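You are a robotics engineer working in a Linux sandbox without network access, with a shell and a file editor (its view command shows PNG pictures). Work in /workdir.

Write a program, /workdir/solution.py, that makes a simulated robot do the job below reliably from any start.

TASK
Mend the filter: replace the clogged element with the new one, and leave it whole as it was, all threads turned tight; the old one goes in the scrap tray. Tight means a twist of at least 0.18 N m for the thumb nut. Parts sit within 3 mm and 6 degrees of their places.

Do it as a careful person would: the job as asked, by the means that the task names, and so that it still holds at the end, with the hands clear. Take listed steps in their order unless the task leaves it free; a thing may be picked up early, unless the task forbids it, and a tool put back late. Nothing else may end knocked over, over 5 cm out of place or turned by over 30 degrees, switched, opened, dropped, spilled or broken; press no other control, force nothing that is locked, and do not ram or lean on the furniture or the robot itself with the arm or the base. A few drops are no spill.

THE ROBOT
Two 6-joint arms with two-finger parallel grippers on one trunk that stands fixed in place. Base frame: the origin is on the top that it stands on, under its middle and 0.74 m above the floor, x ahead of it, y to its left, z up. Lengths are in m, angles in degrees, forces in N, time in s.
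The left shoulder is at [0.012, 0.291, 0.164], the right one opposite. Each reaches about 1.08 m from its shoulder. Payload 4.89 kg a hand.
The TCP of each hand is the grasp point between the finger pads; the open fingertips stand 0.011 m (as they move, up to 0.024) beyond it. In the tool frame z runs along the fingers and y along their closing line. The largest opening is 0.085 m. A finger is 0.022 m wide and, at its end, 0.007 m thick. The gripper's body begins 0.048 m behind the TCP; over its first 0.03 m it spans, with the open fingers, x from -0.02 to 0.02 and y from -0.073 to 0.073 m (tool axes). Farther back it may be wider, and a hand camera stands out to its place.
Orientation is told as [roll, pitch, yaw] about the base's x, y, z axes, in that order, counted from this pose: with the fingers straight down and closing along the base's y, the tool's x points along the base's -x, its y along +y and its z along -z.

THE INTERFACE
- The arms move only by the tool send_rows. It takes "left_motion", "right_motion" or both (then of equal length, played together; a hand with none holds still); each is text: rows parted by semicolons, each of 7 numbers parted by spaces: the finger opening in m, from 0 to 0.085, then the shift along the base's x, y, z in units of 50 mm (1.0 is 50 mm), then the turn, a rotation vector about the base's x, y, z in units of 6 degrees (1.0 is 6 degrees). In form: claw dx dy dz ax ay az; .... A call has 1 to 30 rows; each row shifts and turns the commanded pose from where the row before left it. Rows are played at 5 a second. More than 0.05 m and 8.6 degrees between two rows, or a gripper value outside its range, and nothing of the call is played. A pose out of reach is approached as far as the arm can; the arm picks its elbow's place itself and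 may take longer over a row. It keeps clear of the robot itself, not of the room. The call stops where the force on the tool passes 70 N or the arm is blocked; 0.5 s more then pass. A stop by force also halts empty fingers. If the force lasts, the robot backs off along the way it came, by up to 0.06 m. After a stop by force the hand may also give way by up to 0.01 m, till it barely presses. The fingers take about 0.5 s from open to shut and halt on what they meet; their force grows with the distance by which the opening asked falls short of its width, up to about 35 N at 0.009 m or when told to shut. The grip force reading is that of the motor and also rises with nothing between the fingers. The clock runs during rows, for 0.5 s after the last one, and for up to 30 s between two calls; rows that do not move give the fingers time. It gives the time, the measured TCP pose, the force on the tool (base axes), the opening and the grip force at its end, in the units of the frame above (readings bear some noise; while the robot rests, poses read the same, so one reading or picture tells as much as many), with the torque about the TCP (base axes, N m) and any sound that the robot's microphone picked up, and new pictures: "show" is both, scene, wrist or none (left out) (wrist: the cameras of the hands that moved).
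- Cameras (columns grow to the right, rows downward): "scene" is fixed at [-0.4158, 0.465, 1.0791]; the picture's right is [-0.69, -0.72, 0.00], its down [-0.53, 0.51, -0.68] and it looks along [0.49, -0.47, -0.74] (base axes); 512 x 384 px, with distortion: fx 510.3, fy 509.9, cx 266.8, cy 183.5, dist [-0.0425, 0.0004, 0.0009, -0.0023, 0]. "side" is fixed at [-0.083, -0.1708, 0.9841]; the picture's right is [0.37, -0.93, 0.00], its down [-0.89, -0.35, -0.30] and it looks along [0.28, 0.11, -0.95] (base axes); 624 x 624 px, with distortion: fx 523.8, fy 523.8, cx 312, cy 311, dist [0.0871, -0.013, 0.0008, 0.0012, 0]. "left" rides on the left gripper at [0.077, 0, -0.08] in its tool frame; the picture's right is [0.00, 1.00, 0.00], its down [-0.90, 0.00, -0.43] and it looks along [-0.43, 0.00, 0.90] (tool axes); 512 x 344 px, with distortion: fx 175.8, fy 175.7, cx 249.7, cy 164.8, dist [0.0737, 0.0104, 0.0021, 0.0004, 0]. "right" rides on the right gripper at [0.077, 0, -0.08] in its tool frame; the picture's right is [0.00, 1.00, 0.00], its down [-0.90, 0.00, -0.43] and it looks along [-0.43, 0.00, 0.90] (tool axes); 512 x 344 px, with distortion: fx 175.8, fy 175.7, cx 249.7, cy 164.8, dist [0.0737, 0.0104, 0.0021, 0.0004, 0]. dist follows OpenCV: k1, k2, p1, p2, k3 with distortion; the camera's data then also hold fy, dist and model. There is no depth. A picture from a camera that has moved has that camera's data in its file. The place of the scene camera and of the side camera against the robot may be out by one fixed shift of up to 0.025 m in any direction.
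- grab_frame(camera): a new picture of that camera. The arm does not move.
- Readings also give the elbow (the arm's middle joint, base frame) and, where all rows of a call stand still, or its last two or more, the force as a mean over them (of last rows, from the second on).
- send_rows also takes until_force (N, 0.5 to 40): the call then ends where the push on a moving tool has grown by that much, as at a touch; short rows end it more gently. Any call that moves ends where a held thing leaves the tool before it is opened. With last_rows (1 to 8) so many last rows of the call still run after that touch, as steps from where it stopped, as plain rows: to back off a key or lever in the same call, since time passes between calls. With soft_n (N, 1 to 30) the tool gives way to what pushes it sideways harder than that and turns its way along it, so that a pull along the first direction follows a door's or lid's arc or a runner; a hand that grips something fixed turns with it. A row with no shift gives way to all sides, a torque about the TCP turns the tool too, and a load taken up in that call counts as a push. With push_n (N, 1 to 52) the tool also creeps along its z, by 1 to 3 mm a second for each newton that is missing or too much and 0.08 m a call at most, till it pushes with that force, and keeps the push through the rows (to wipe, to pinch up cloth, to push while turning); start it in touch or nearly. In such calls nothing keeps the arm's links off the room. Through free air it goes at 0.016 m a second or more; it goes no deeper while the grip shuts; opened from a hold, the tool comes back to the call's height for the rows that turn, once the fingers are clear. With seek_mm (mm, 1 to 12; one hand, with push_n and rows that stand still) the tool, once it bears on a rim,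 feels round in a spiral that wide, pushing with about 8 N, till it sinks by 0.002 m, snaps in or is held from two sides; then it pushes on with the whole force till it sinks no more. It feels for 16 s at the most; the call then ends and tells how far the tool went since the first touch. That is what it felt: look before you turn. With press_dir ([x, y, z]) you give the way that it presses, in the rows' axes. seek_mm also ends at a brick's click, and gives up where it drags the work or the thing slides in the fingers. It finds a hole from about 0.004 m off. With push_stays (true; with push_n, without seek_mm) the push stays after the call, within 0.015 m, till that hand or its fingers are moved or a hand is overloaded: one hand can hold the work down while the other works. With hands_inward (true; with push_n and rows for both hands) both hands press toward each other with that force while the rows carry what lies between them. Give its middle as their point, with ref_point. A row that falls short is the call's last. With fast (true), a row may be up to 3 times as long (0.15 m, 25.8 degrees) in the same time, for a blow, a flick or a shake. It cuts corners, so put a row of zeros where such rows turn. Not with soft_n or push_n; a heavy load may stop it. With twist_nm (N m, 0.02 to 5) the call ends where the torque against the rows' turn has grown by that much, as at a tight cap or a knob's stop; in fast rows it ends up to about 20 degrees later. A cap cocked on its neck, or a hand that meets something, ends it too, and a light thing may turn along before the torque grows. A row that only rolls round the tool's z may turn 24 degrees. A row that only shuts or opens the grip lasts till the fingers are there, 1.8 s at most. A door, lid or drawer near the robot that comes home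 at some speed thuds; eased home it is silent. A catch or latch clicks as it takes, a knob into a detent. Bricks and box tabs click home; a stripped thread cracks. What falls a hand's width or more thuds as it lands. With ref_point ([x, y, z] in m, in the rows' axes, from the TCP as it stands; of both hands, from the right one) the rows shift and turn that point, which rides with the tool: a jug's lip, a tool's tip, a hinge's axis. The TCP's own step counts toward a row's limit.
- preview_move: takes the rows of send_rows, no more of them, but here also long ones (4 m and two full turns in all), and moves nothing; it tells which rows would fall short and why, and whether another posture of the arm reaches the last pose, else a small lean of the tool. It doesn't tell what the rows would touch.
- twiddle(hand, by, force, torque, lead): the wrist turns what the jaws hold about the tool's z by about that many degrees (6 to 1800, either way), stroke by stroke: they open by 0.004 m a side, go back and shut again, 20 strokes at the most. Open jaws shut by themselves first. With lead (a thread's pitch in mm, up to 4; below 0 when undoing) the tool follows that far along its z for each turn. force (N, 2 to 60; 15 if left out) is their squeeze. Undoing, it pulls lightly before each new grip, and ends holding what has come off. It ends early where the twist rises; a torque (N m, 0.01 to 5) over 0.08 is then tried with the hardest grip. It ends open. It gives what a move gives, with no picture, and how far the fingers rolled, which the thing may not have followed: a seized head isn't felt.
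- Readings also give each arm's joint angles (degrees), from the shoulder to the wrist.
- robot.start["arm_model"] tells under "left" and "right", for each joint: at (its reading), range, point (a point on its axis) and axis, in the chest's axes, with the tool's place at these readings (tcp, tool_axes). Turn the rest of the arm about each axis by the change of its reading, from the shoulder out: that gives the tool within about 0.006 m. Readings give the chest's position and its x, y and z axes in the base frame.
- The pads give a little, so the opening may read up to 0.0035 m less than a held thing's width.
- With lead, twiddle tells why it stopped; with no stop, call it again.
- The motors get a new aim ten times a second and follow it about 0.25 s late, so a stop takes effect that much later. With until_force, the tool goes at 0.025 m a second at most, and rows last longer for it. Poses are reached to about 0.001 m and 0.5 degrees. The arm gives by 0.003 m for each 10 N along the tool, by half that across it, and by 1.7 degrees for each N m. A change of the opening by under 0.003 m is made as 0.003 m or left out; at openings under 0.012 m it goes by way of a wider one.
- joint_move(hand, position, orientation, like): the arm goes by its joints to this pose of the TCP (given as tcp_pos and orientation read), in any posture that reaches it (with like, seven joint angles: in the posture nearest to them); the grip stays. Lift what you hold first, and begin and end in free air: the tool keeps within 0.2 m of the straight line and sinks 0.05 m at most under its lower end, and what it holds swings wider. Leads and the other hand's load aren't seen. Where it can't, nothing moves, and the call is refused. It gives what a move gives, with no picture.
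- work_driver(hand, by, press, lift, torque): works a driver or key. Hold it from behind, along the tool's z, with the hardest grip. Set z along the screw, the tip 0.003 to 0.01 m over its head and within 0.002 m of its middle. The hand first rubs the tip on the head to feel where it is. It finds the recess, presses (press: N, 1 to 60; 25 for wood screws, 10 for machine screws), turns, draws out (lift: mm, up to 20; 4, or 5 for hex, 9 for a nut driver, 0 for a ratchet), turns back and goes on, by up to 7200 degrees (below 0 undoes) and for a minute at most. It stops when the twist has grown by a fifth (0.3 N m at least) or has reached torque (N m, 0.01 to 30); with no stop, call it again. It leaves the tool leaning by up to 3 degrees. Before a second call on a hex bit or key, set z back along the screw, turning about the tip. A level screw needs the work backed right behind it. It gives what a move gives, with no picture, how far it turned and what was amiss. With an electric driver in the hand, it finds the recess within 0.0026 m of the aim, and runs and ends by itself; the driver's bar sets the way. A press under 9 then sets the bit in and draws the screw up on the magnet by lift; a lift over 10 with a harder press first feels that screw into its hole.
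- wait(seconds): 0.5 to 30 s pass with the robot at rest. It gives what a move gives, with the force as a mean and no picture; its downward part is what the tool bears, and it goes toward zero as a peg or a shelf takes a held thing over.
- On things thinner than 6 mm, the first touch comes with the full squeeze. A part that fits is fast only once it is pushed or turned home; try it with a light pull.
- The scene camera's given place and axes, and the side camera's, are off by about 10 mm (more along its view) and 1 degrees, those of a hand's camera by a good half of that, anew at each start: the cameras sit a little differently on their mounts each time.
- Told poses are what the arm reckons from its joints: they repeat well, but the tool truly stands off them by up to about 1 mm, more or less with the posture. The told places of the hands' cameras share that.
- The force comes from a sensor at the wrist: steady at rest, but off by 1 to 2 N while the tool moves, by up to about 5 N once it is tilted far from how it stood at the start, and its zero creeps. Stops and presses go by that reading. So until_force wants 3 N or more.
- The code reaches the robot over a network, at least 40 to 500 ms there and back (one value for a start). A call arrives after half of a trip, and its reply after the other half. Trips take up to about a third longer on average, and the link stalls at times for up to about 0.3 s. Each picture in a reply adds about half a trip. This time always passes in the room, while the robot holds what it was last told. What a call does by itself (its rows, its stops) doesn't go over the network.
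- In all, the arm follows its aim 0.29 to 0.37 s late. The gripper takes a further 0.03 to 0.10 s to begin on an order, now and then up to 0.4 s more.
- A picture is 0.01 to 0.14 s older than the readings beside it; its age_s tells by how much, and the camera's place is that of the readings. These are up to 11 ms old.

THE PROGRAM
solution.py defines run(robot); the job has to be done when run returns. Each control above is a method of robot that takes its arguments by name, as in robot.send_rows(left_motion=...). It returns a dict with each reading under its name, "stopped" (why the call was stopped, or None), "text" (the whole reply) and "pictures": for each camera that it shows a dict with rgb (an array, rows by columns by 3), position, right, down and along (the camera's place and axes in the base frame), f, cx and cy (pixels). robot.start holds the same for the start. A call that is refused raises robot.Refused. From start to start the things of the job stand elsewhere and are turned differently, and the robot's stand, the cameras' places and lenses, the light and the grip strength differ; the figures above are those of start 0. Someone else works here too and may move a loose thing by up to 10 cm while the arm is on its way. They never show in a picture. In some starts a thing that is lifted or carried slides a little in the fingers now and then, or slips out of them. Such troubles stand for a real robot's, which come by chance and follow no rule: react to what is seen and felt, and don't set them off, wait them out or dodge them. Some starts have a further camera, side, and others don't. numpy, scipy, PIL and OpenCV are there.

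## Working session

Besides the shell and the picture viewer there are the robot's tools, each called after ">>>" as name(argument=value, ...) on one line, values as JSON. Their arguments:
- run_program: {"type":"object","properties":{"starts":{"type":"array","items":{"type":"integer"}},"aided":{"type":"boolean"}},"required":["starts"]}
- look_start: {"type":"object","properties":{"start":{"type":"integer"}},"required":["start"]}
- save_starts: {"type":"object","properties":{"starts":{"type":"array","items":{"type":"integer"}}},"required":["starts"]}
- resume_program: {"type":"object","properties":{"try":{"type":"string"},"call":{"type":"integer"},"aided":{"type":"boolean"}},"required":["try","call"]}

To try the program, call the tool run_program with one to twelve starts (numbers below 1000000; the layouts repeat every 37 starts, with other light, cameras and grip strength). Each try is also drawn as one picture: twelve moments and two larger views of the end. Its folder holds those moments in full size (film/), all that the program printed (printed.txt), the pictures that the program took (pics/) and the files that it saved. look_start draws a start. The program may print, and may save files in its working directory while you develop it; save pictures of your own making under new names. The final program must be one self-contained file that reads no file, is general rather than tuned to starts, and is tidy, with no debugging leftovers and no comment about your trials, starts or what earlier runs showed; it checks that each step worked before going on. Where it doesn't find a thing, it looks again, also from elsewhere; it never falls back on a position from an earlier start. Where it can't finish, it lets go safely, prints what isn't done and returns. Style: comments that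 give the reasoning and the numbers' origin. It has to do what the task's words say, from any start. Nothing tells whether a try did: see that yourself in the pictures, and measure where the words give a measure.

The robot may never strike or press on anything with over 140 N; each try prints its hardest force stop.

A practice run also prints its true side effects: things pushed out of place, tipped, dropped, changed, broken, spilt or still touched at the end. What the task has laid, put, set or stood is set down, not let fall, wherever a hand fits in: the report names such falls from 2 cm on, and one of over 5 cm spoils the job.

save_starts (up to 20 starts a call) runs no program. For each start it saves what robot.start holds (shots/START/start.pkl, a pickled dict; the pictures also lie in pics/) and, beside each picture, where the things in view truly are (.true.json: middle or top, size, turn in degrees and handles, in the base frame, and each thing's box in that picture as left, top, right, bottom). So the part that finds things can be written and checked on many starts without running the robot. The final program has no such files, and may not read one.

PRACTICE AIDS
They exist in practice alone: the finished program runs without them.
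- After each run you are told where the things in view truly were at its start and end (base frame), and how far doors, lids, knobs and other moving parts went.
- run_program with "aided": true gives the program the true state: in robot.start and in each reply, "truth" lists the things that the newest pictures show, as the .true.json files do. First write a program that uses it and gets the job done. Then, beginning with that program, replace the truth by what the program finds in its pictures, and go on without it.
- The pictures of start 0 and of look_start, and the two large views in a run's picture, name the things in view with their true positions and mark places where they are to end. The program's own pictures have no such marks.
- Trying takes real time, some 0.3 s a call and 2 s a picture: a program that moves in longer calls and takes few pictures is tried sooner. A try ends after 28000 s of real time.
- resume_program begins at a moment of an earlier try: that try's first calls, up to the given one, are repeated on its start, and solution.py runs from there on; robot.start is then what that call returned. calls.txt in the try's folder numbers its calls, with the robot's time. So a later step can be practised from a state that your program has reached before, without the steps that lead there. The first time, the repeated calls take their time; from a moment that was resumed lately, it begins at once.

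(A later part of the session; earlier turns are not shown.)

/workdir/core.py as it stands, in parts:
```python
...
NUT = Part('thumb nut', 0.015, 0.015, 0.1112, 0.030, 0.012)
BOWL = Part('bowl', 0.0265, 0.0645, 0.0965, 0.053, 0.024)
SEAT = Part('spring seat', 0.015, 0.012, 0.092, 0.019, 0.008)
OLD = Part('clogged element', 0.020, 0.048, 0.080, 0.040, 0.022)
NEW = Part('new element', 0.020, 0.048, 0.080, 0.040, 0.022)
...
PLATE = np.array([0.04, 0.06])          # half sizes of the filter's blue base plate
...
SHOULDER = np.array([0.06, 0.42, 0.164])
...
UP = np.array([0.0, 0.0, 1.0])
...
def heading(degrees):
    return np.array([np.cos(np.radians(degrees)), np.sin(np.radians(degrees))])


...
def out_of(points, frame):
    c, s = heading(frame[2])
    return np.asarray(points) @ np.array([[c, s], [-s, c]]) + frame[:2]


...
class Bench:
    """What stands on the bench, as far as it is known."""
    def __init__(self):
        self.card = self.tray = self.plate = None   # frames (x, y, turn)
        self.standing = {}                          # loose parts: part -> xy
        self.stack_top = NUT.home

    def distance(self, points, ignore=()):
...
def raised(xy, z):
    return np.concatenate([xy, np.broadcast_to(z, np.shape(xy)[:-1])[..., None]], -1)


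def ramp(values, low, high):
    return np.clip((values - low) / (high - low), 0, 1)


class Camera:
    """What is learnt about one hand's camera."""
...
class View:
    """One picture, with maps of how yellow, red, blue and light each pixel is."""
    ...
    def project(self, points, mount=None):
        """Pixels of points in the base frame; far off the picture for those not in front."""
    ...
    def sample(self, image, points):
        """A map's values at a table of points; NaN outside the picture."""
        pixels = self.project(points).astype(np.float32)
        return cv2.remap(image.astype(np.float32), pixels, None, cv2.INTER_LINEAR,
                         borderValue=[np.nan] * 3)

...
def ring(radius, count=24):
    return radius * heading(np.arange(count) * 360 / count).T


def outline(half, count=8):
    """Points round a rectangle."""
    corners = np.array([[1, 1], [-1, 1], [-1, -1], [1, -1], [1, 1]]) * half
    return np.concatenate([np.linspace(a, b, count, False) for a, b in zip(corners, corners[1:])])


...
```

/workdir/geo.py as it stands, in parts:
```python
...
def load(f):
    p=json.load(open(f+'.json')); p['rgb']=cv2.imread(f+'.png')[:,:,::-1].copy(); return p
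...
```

```bash
cd /workdir; cat > shots.py <<'EOF'
import pickle,glob
from core import *
def shots(pat='runs/026_*'):
    for d in sorted(glob.glob(pat)):
        try: S=pickle.load(open(d+'/shots.pkl','rb'))
        except Exception: continue
        for k,s in enumerate(S):
            c=Camera(); c.mount=s['mount']; c.grey=s['grey']
            s['view']=View(c,s['picture']); s['id']=d[-3:]+'_%d'%k
            yield s
def sheet(ims,cols,out,scale=1.0):
    ims=[cv2.resize(np.asarray(i).astype(np.uint8),None,fx=scale,fy=scale,interpolation=cv2.INTER_CUBIC) for i in ims]
    ims=[i if i.ndim==3 else np.dstack([i]*3) for i in ims]
    while len(ims)%cols: ims.append(ims[0]*0)
    cv2.imwrite(out,np.vstack([np.hstack(ims[i:i+cols]) for i in range(0,len(ims),cols)])[...,::-1])
if __name__=='__main__':
    S={s['id']:s for s in shots()}
    sheet([S[k]['picture']['rgb'][:260] for k in ('113_1','123_3','124_3','126_3','127_5','127_6','128_3','133_3')],2,'v/a.png',1.4)
    print([k for k in S if k[:3] in('127','113')])
EOF
python shots.py
```

```text
['113_0', '113_1', '127_0', '127_1', '127_2', '127_3', '127_4', '127_5', '127_6']
```

View /workdir/v/a.png

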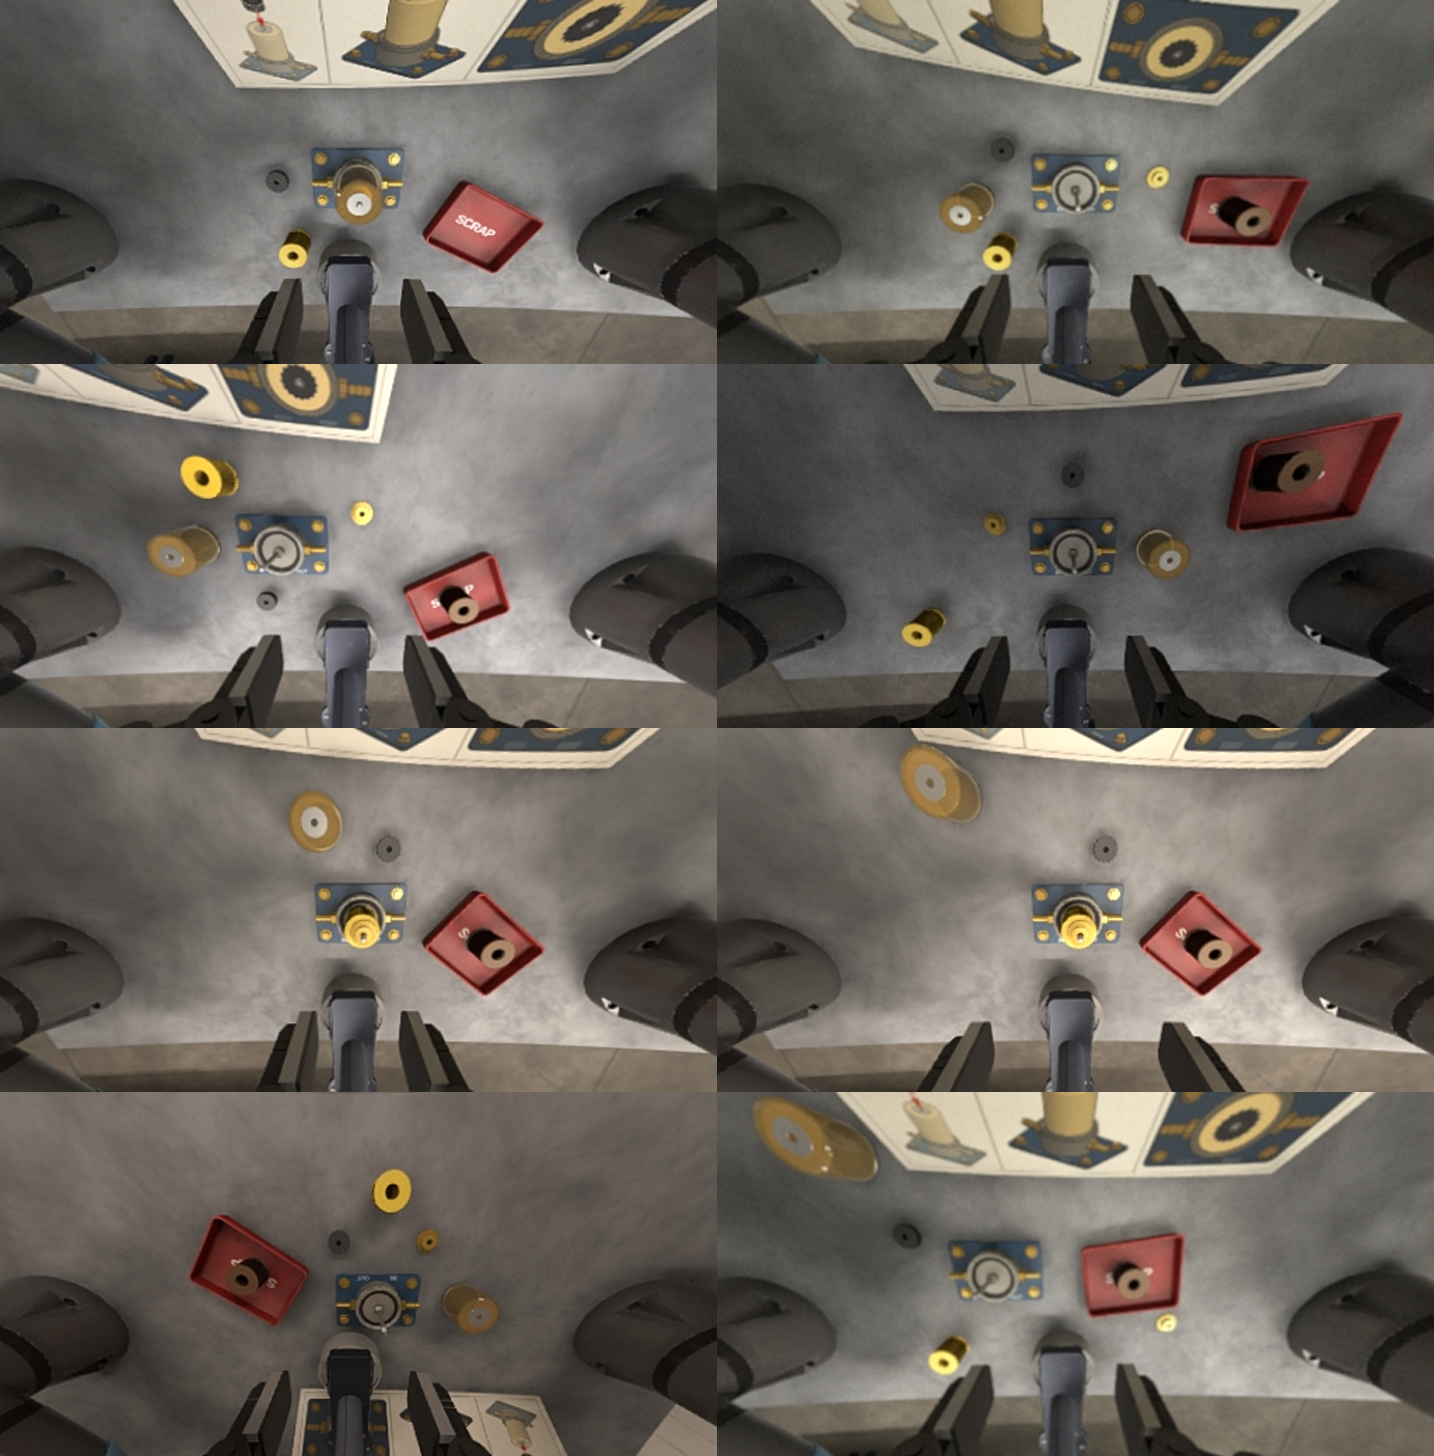

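```bash
cd /workdir; cat > t4.py <<'EOF'
from shots import *
import json
from PIL import Image
d='runs/026_start124'
s=[s for s in shots(d)][3]
def load(f,cam):
    j=json.load(open(f[:-4]+'.json')); j=j.get('camera',j) if isinstance(j.get('camera'),dict) else j
    j['rgb']=np.array(Image.open(f).convert('RGB')); return View(cam,j)
fs=sorted(glob.glob(d+'/pics/*left.png'))
print(len(fs), json.load(open(fs[-1][:-4]+'.json')).keys())
ims=[]
P=s['plate'].copy(); P[2]=0
for f in fs[-16:-7]:
    v=load(f,s['view'].camera)
    c=v.project(raised(P[:2],0.03))
    print(f[-12:],v.position.round(3),c.round())
    if not(0<c[0]<512 and 0<c[1]<344): continue
    K=5; M=np.array([[K,0,250-K*c[0]],[0,K,250-K*c[1]]],float)
    im=cv2.warpAffine(v.picture['rgb'],M,(500,500),flags=cv2.INTER_CUBIC)
    def dr(pts,col):
        for p in v.project(pts): cv2.circle(im,tuple(np.int32(M@[*p,1])),1,col,-1)
    dr(raised(P[:2]+ring(0.029,30),0.036),(255,0,0))
    dr(raised(out_of(outline(PLATE),P),0.005),(0,255,0))
    dr(raised(out_of(outline(np.array([0.006,0.06])),P),0.018),(0,255,255))
    ims.append(im)
sheet(ims,3,'v/a.png')
EOF
python t4.py
```

```text
46 dict_keys(['position', 'right', 'down', 'along', 'f', 'cx', 'cy', 'fy', 'dist', 'model', 'age_s'])
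204_left.png [0.204 0.142 0.21 ] [247. 159.]
207_left.png [0.237 0.    0.36 ] [201. 133.]
210_left.png [ 0.251 -0.068  0.142] [190. 288.]
215_left.png [ 0.251 -0.068  0.124] [182. 313.]
217_left.png [0.205 0.14  0.231] [247. 152.]
222_left.png [0.205 0.14  0.222] [246. 154.]
224_left.png [ 0.236 -0.     0.359] [200. 133.]
227_left.png [0.204 0.258 0.194] [325. 222.]
233_left.png [0.204 0.258 0.156] [341. 251.]
```

View /workdir/v/a.png

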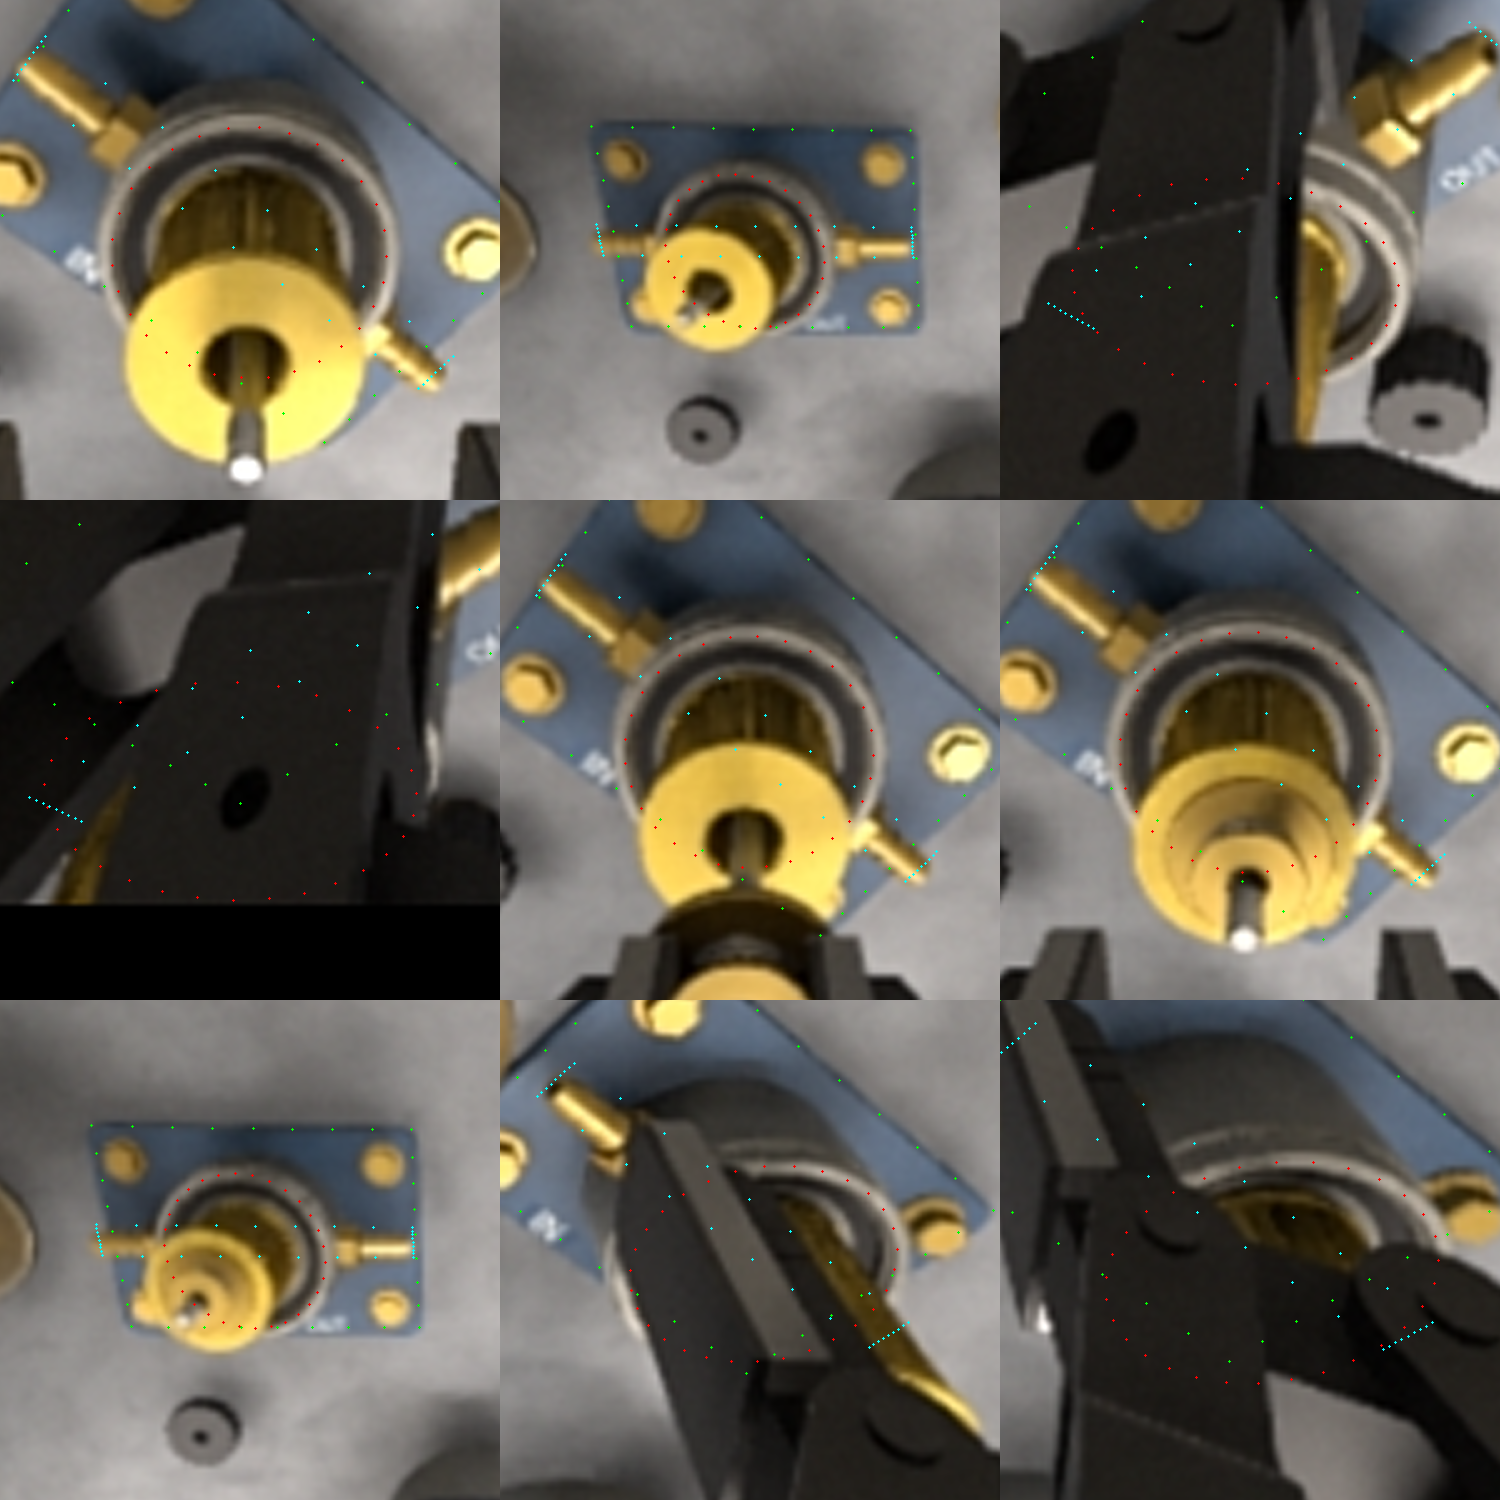

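```bash
cd /workdir; cat > lie.py <<'EOF'
from core import *
import core
# A part as drums (radius, from, to), and the circles on its ends (radius, level, end).
ELEMENT_SHAPE = [(0.02, 0, 0.048)], [(0.008, 0, -1), (0.008, 0.048, 1)]
SHAPES = {NUT: ([(0.0145, 0, 0.015)], [(0.0034, 0, -1), (0.0034, 0.015, 1)]),
          BOWL: ([(0.0262, 0, 0.064)], [(0.0135, 0.064, 0), (0.0038, 0.064, 0)]),
          SEAT: ([(0.015, 0, 0.0025)], [(0.0035, 0, -1), (0.0095, 0.012, 1), (0.0035, 0.012, 1)]),
          OLD: ELEMENT_SHAPE, NEW: ELEMENT_SHAPE}

def unit(v):
    return v / (np.linalg.norm(v, axis=-1, keepdims=True) + 1e-12)

def edge_map(view):
    maps = np.dstack([np.log(view.light + 0.1), 2 * view.yellow, 2 * view.red])
    dy, dx = np.gradient(maps, axis=(0, 1))
    edge = ((dx + 1j * dy) ** 2).sum(-1)
    return edge / (ndimage.maximum_filter(np.abs(edge), 5) + 0.04 ** 2)

def colour_map(view, part):
    dark = ramp(-view.light / cv2.medianBlur((view.light * 80).clip(0, 255).astype(np.uint8), 61).clip(1) * 80, -0.95, -0.6)
    if part is NUT:
        return dark * (1 - ramp(np.maximum(np.abs(view.blue), view.red), 0.12, 0.22))
    if part is OLD:
        return np.maximum(ramp(-view.light, -0.35, -0.2), ramp(view.yellow, 0.04, 0.1))
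    return ramp(view.yellow, *((0.05, 0.2) if part is BOWL else (0.15, 0.3)))

def lie_scorer(view, part, blur):
    edge = edge_map(view)
    edge = cv2.GaussianBlur(np.dstack([edge.real, edge.imag]).astype(np.float32), (0, 0), blur)
    colour = cv2.GaussianBlur(colour_map(view, part).astype(np.float32), (0, 0), blur)
    [(radius, low, high)], circles = SHAPES[part]
    def at(image, p):
        return cv2.remap(image, p.real.astype(np.float32), p.imag.astype(np.float32), cv2.INTER_LINEAR)
    def score(lies, detail=False):
        middle, axis = lies[:, None, :3], lies[:, None, 3:]
        toward = view.position - middle
        above = np.sum(toward * axis, -1, keepdims=True)
        aside = toward - above * axis
        u = unit(aside); v = np.cross(axis, u)
        def curve(r, level, angles):
            points = middle + (level - part.height / 2) * axis + r * (np.cos(angles) * u + np.sin(angles) * v)
            return view.project(points) @ [1, 1j]
        facing = np.sign(above)
        near, far = np.where(facing > 0, high, low), np.where(facing > 0, low, high)
        limb = np.arccos(np.minimum(radius / (np.linalg.norm(aside, axis=-1, keepdims=True) + 1e-9), 1))
        span = lambda n: np.linspace(-1, 1, n)[:, None]
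        back = curve(radius, near, np.pi + (np.pi - limb) * span(13))
        front = curve(radius, far, limb * span(9))
        line = lambda a, b: np.linspace(a, b, 6, axis=1)[:, 1:]
        outline = np.hstack([back, line(back[:, -1], front[:, 0]), front[:, 1:], line(front[:, -1], back[:, 0])])
        curves = [(outline, 1), (curve(radius, near, limb * span(9)), 0.5)]
        curves += [(curve(r, level, np.pi * span(13)), facing[:, 0] * end >= 0) for r, level, end in circles]
        points = np.hstack([(c[:, 1:] + c[:, :-1]) / 2 for c, _ in curves])
        steps = np.hstack([np.diff(c) * shows for c, shows in curves]) + 1e-9
        length = np.abs(steps)
        normal = 1j * steps / length
        edges = (at(edge, points) @ [1, 1j] * normal.conj() ** 2).real
        edges = (edges * length).sum(1) / length.sum(1)
        n = outline.shape[1] - 1
        p, out, w = points[:, :n], normal[:, :n], length[:, :n] / length[:, :n].sum(1, keepdims=True)
        centre = (p * w).sum(1, keepdims=True)
        out = out * np.sign(((p - centre) * out.conj()).real) * 2.5
        inside = (at(colour, p - out) + at(colour, (p + centre) / 2)) / 2
        colours = ((inside - at(colour, p + out)) * w).sum(1)
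        if detail: return edges, colours
        return edges + 0.4 * colours
    return score

def resting(part, lies, floor=0):
    """The height of the middle at which a part so tilted touches the floor."""
    up = lies[..., 5]
    side = np.sqrt(np.maximum(1 - up ** 2, 0))
    rims = [(0.015, 0), (0.015, 0.0025), (0.0095, 0.012)] if part is SEAT else [(part.radius, 0), (part.radius, part.height)]
    return floor + np.max([r * side - (z - part.height / 2) * up for r, z in rims], 0)

def rest_axes(part):
    tilt = 122 if part is SEAT else 90
    turns = np.arange(0, 360 if part in (BOWL, SEAT) else 180, 20)
    lying = [[*np.sin(np.radians(tilt)) * heading(t), np.cos(np.radians(tilt))] for t in turns]
    return np.array([UP] + ([-UP] if part in (BOWL, SEAT) else []) + lying)
EOF
cat > t5.py <<'EOF'
from shots import *
from lie import *
import time,sys
PARTS={p.name:p for p in (NUT,BOWL,SEAT,OLD,NEW)}
res={}
for s in list(shots())[::2]:
    if s['id'] in('127_6',): continue
    v=s['view']
    for name,xy in s['standing'].items():
        part=PARTS[name]
        b=Bench(); b.card=s['card']; b.tray=s['tray']; b.plate=s['plate']; b.standing={PARTS[n]:p for n,p in s['standing'].items() if n!=name}
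        t=time.time()
        cells=np.moveaxis(np.mgrid[-0.07:0.4:0.003,-0.36:0.36:0.003],0,-1)
        col=np.nan_to_num(v.sample(cv2.blur(colour_map(v,part),(5,5)),raised(cells,part.height/2)))
        cells=cells[col>(0.1 if part is NUT else 0.3)]
        pts=raised(cells,0.03)
        cells=cells[(b.distance(pts,['tray'])>0.008)&(np.linalg.norm(np.abs(cells)-SHOULDER[:2],axis=1)>0.08)]
        ax=rest_axes(part)
        lies=np.concatenate([np.repeat(raised(cells,0),len(ax),0),np.tile(ax,(len(cells),1))],1)
        lies[:,2]=resting(part,lies,0.004 if part is OLD else 0)
        sc=lie_scorer(v,part,0.8)
        S=np.concatenate([sc(lies[i:i+5000]) for i in range(0,len(lies),5000)])
        d=np.linalg.norm(lies[:,:2]-xy,axis=1)
        k=np.argmax(np.where(d<0.02,S,-9)); f=np.argmax(np.where(d>0.03,S,-9))
        res.setdefault(name,[]).append((s['id'],S[k],S[f],d[k]*1000,lies[k,5],len(lies),time.time()-t,lies[f,:2].round(2).tolist()))
for name,r in res.items():
    a=np.array([x[1:7] for x in r])
    print(name,len(r),'true min/med',a[:,0].min().round(2),np.median(a[:,0]).round(2),'false max/med',a[:,1].max().round(2),np.median(a[:,1]).round(2),'err max',a[:,2].max().round(1),'n',a[:,4].mean(),'t',a[:,5].mean().round(1))
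    for x in r:
        if x[1]<x[2]+0.1 or x[4]<0.9: print('   ',x[0],np.round(x[1:5],2),x[7])
EOF
python t5.py
```

```text
new element 23 true min/med 0.79 0.87 false max/med 0.43 0.32 err max 8.6 n 3905.6521739130435 t 0.1
thumb nut 39 true min/med 0.49 0.63 false max/med 0.64 0.57 err max 3.7 n 26574.871794871793 t 0.2
    113_0 [0.61 0.56 3.7  1.  ] [-0.06, 0.15]
    123_0 [0.64 0.6  1.29 1.  ] [-0.06, -0.16]
    123_2 [0.6  0.6  1.29 1.  ] [-0.07, -0.13]
    123_4 [0.6  0.6  1.29 1.  ] [-0.07, 0.17]
    123_6 [0.64 0.57 1.29 1.  ] [-0.03, -0.17]
    124_1 [0.59 0.6  1.42 1.  ] [-0.07, -0.2]
    124_3 [0.59 0.64 1.42 1.  ] [-0.06, -0.16]
    124_5 [0.59 0.55 1.42 1.  ] [-0.03, -0.1]
    125_0 [0.66 0.59 1.99 1.  ] [-0.07, 0.16]
    125_2 [0.67 0.63 1.99 1.  ] [-0.06, -0.06]
    125_4 [0.64 0.54 1.99 1.  ] [-0.07, 0.17]
    125_6 [0.62 0.53 1.99 1.  ] [-0.06, -0.17]
    126_3 [0.66 0.57 1.8  1.  ] [-0.07, 0.17]
    127_0 [0.49 0.56 2.31 1.  ] [-0.07, 0.14]
    127_2 [0.5  0.56 2.31 1.  ] [-0.06, 0.11]
    127_4 [0.51 0.54 2.31 1.  ] [-0.07, 0.17]
    128_1 [0.67 0.58 2.06 1.  ] [-0.07, 0.2]
    128_3 [0.69 0.59 2.06 1.  ] [-0.06, 0.16]
    128_5 [0.68 0.62 2.06 1.  ] [-0.04, 0.11]
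    129_2 [0.61 0.52 2.64 1.  ] [-0.05, -0.07]
    130_3 [0.62 0.54 3.16 1.  ] [-0.07, -0.17]
    131_0 [0.62 0.64 2.   1.  ] [-0.07, 0.14]
    131_2 [0.66 0.62 2.   1.  ] [-0.06, -0.12]
    131_4 [0.62 0.59 2.   1.  ] [-0.07, -0.17]
    131_6 [0.66 0.61 2.   1.  ] [-0.06, -0.16]
    132_1 [0.66 0.59 3.36 1.  ] [-0.06, 0.18]
    132_3 [0.65 0.59 3.36 1.  ] [-0.06, 0.15]
    132_5 [0.66 0.63 3.36 1.  ] [-0.06, -0.14]
    133_0 [0.61 0.57 2.47 1.  ] [-0.07, 0.17]
    133_2 [0.65 0.6  2.47 1.  ] [-0.07, 0.15]
    133_4 [0.64 0.55 2.47 1.  ] [-0.06, -0.16]
    133_6 [0.63 0.56 2.47 1.  ] [-0.07, -0.19]
bowl 27 true min/med 0.32 0.79 false max/med 0.37 0.28 err max 11.1 n 11511.851851851852 t 0.1
    127_2 [ 0.32  0.26 11.11  0.  ] [0.14, 0.08]
    127_4 [ 0.32  0.34 11.11  0.  ] [0.1, -0.21]
spring seat 17 true min/med 0.84 0.93 false max/med 0.57 0.54 err max 8.9 n 5668.235294117647 t 0.1
    123_2 [ 0.94  0.53  1.84 -1.  ] [0.12, 0.17]
    123_4 [ 0.94  0.55  4.7  -1.  ] [0.12, 0.17]
    124_3 [ 0.99  0.57  1.85 -1.  ] [0.16, 0.24]
    125_2 [ 0.93  0.54  7.98 -1.  ] [0.11, 0.16]
    125_4 [ 0.94  0.54  5.09 -0.53] [0.11, 0.16]
    126_3 [ 0.91  0.54  3.88 -1.  ] [0.01, 0.25]
    127_2 [ 0.93  0.55  1.97 -1.  ] [0.15, 0.2]
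    127_4 [ 0.94  0.2   4.49 -1.  ] [0.26, 0.08]
    128_3 [ 0.92  0.54  5.42 -1.  ] [0.07, -0.18]
    129_2 [ 0.93  0.54  4.49 -1.  ] [0.06, 0.23]
    129_4 [ 0.94  0.3   4.49 -1.  ] [0.16, -0.05]
    130_3 [ 0.92  0.54  2.96 -0.53] [0.08, 0.16]
    131_2 [ 0.91  0.53  4.06 -1.  ] [0.05, 0.19]
    131_4 [ 0.93  0.43  4.06 -0.53] [0.02, 0.14]
    132_3 [ 0.97  0.52  5.27 -1.  ] [0.18, 0.16]
    133_2 [ 0.85  0.56  8.91 -1.  ] [0.26, 0.27]
    133_4 [ 0.84  0.57  8.91 -1.  ] [0.26, 0.27]
clogged element 21 true min/med 0.62 0.71 false max/med 0.43 0.36 err max 5.1 n 16408.095238095237 t 0.2
```

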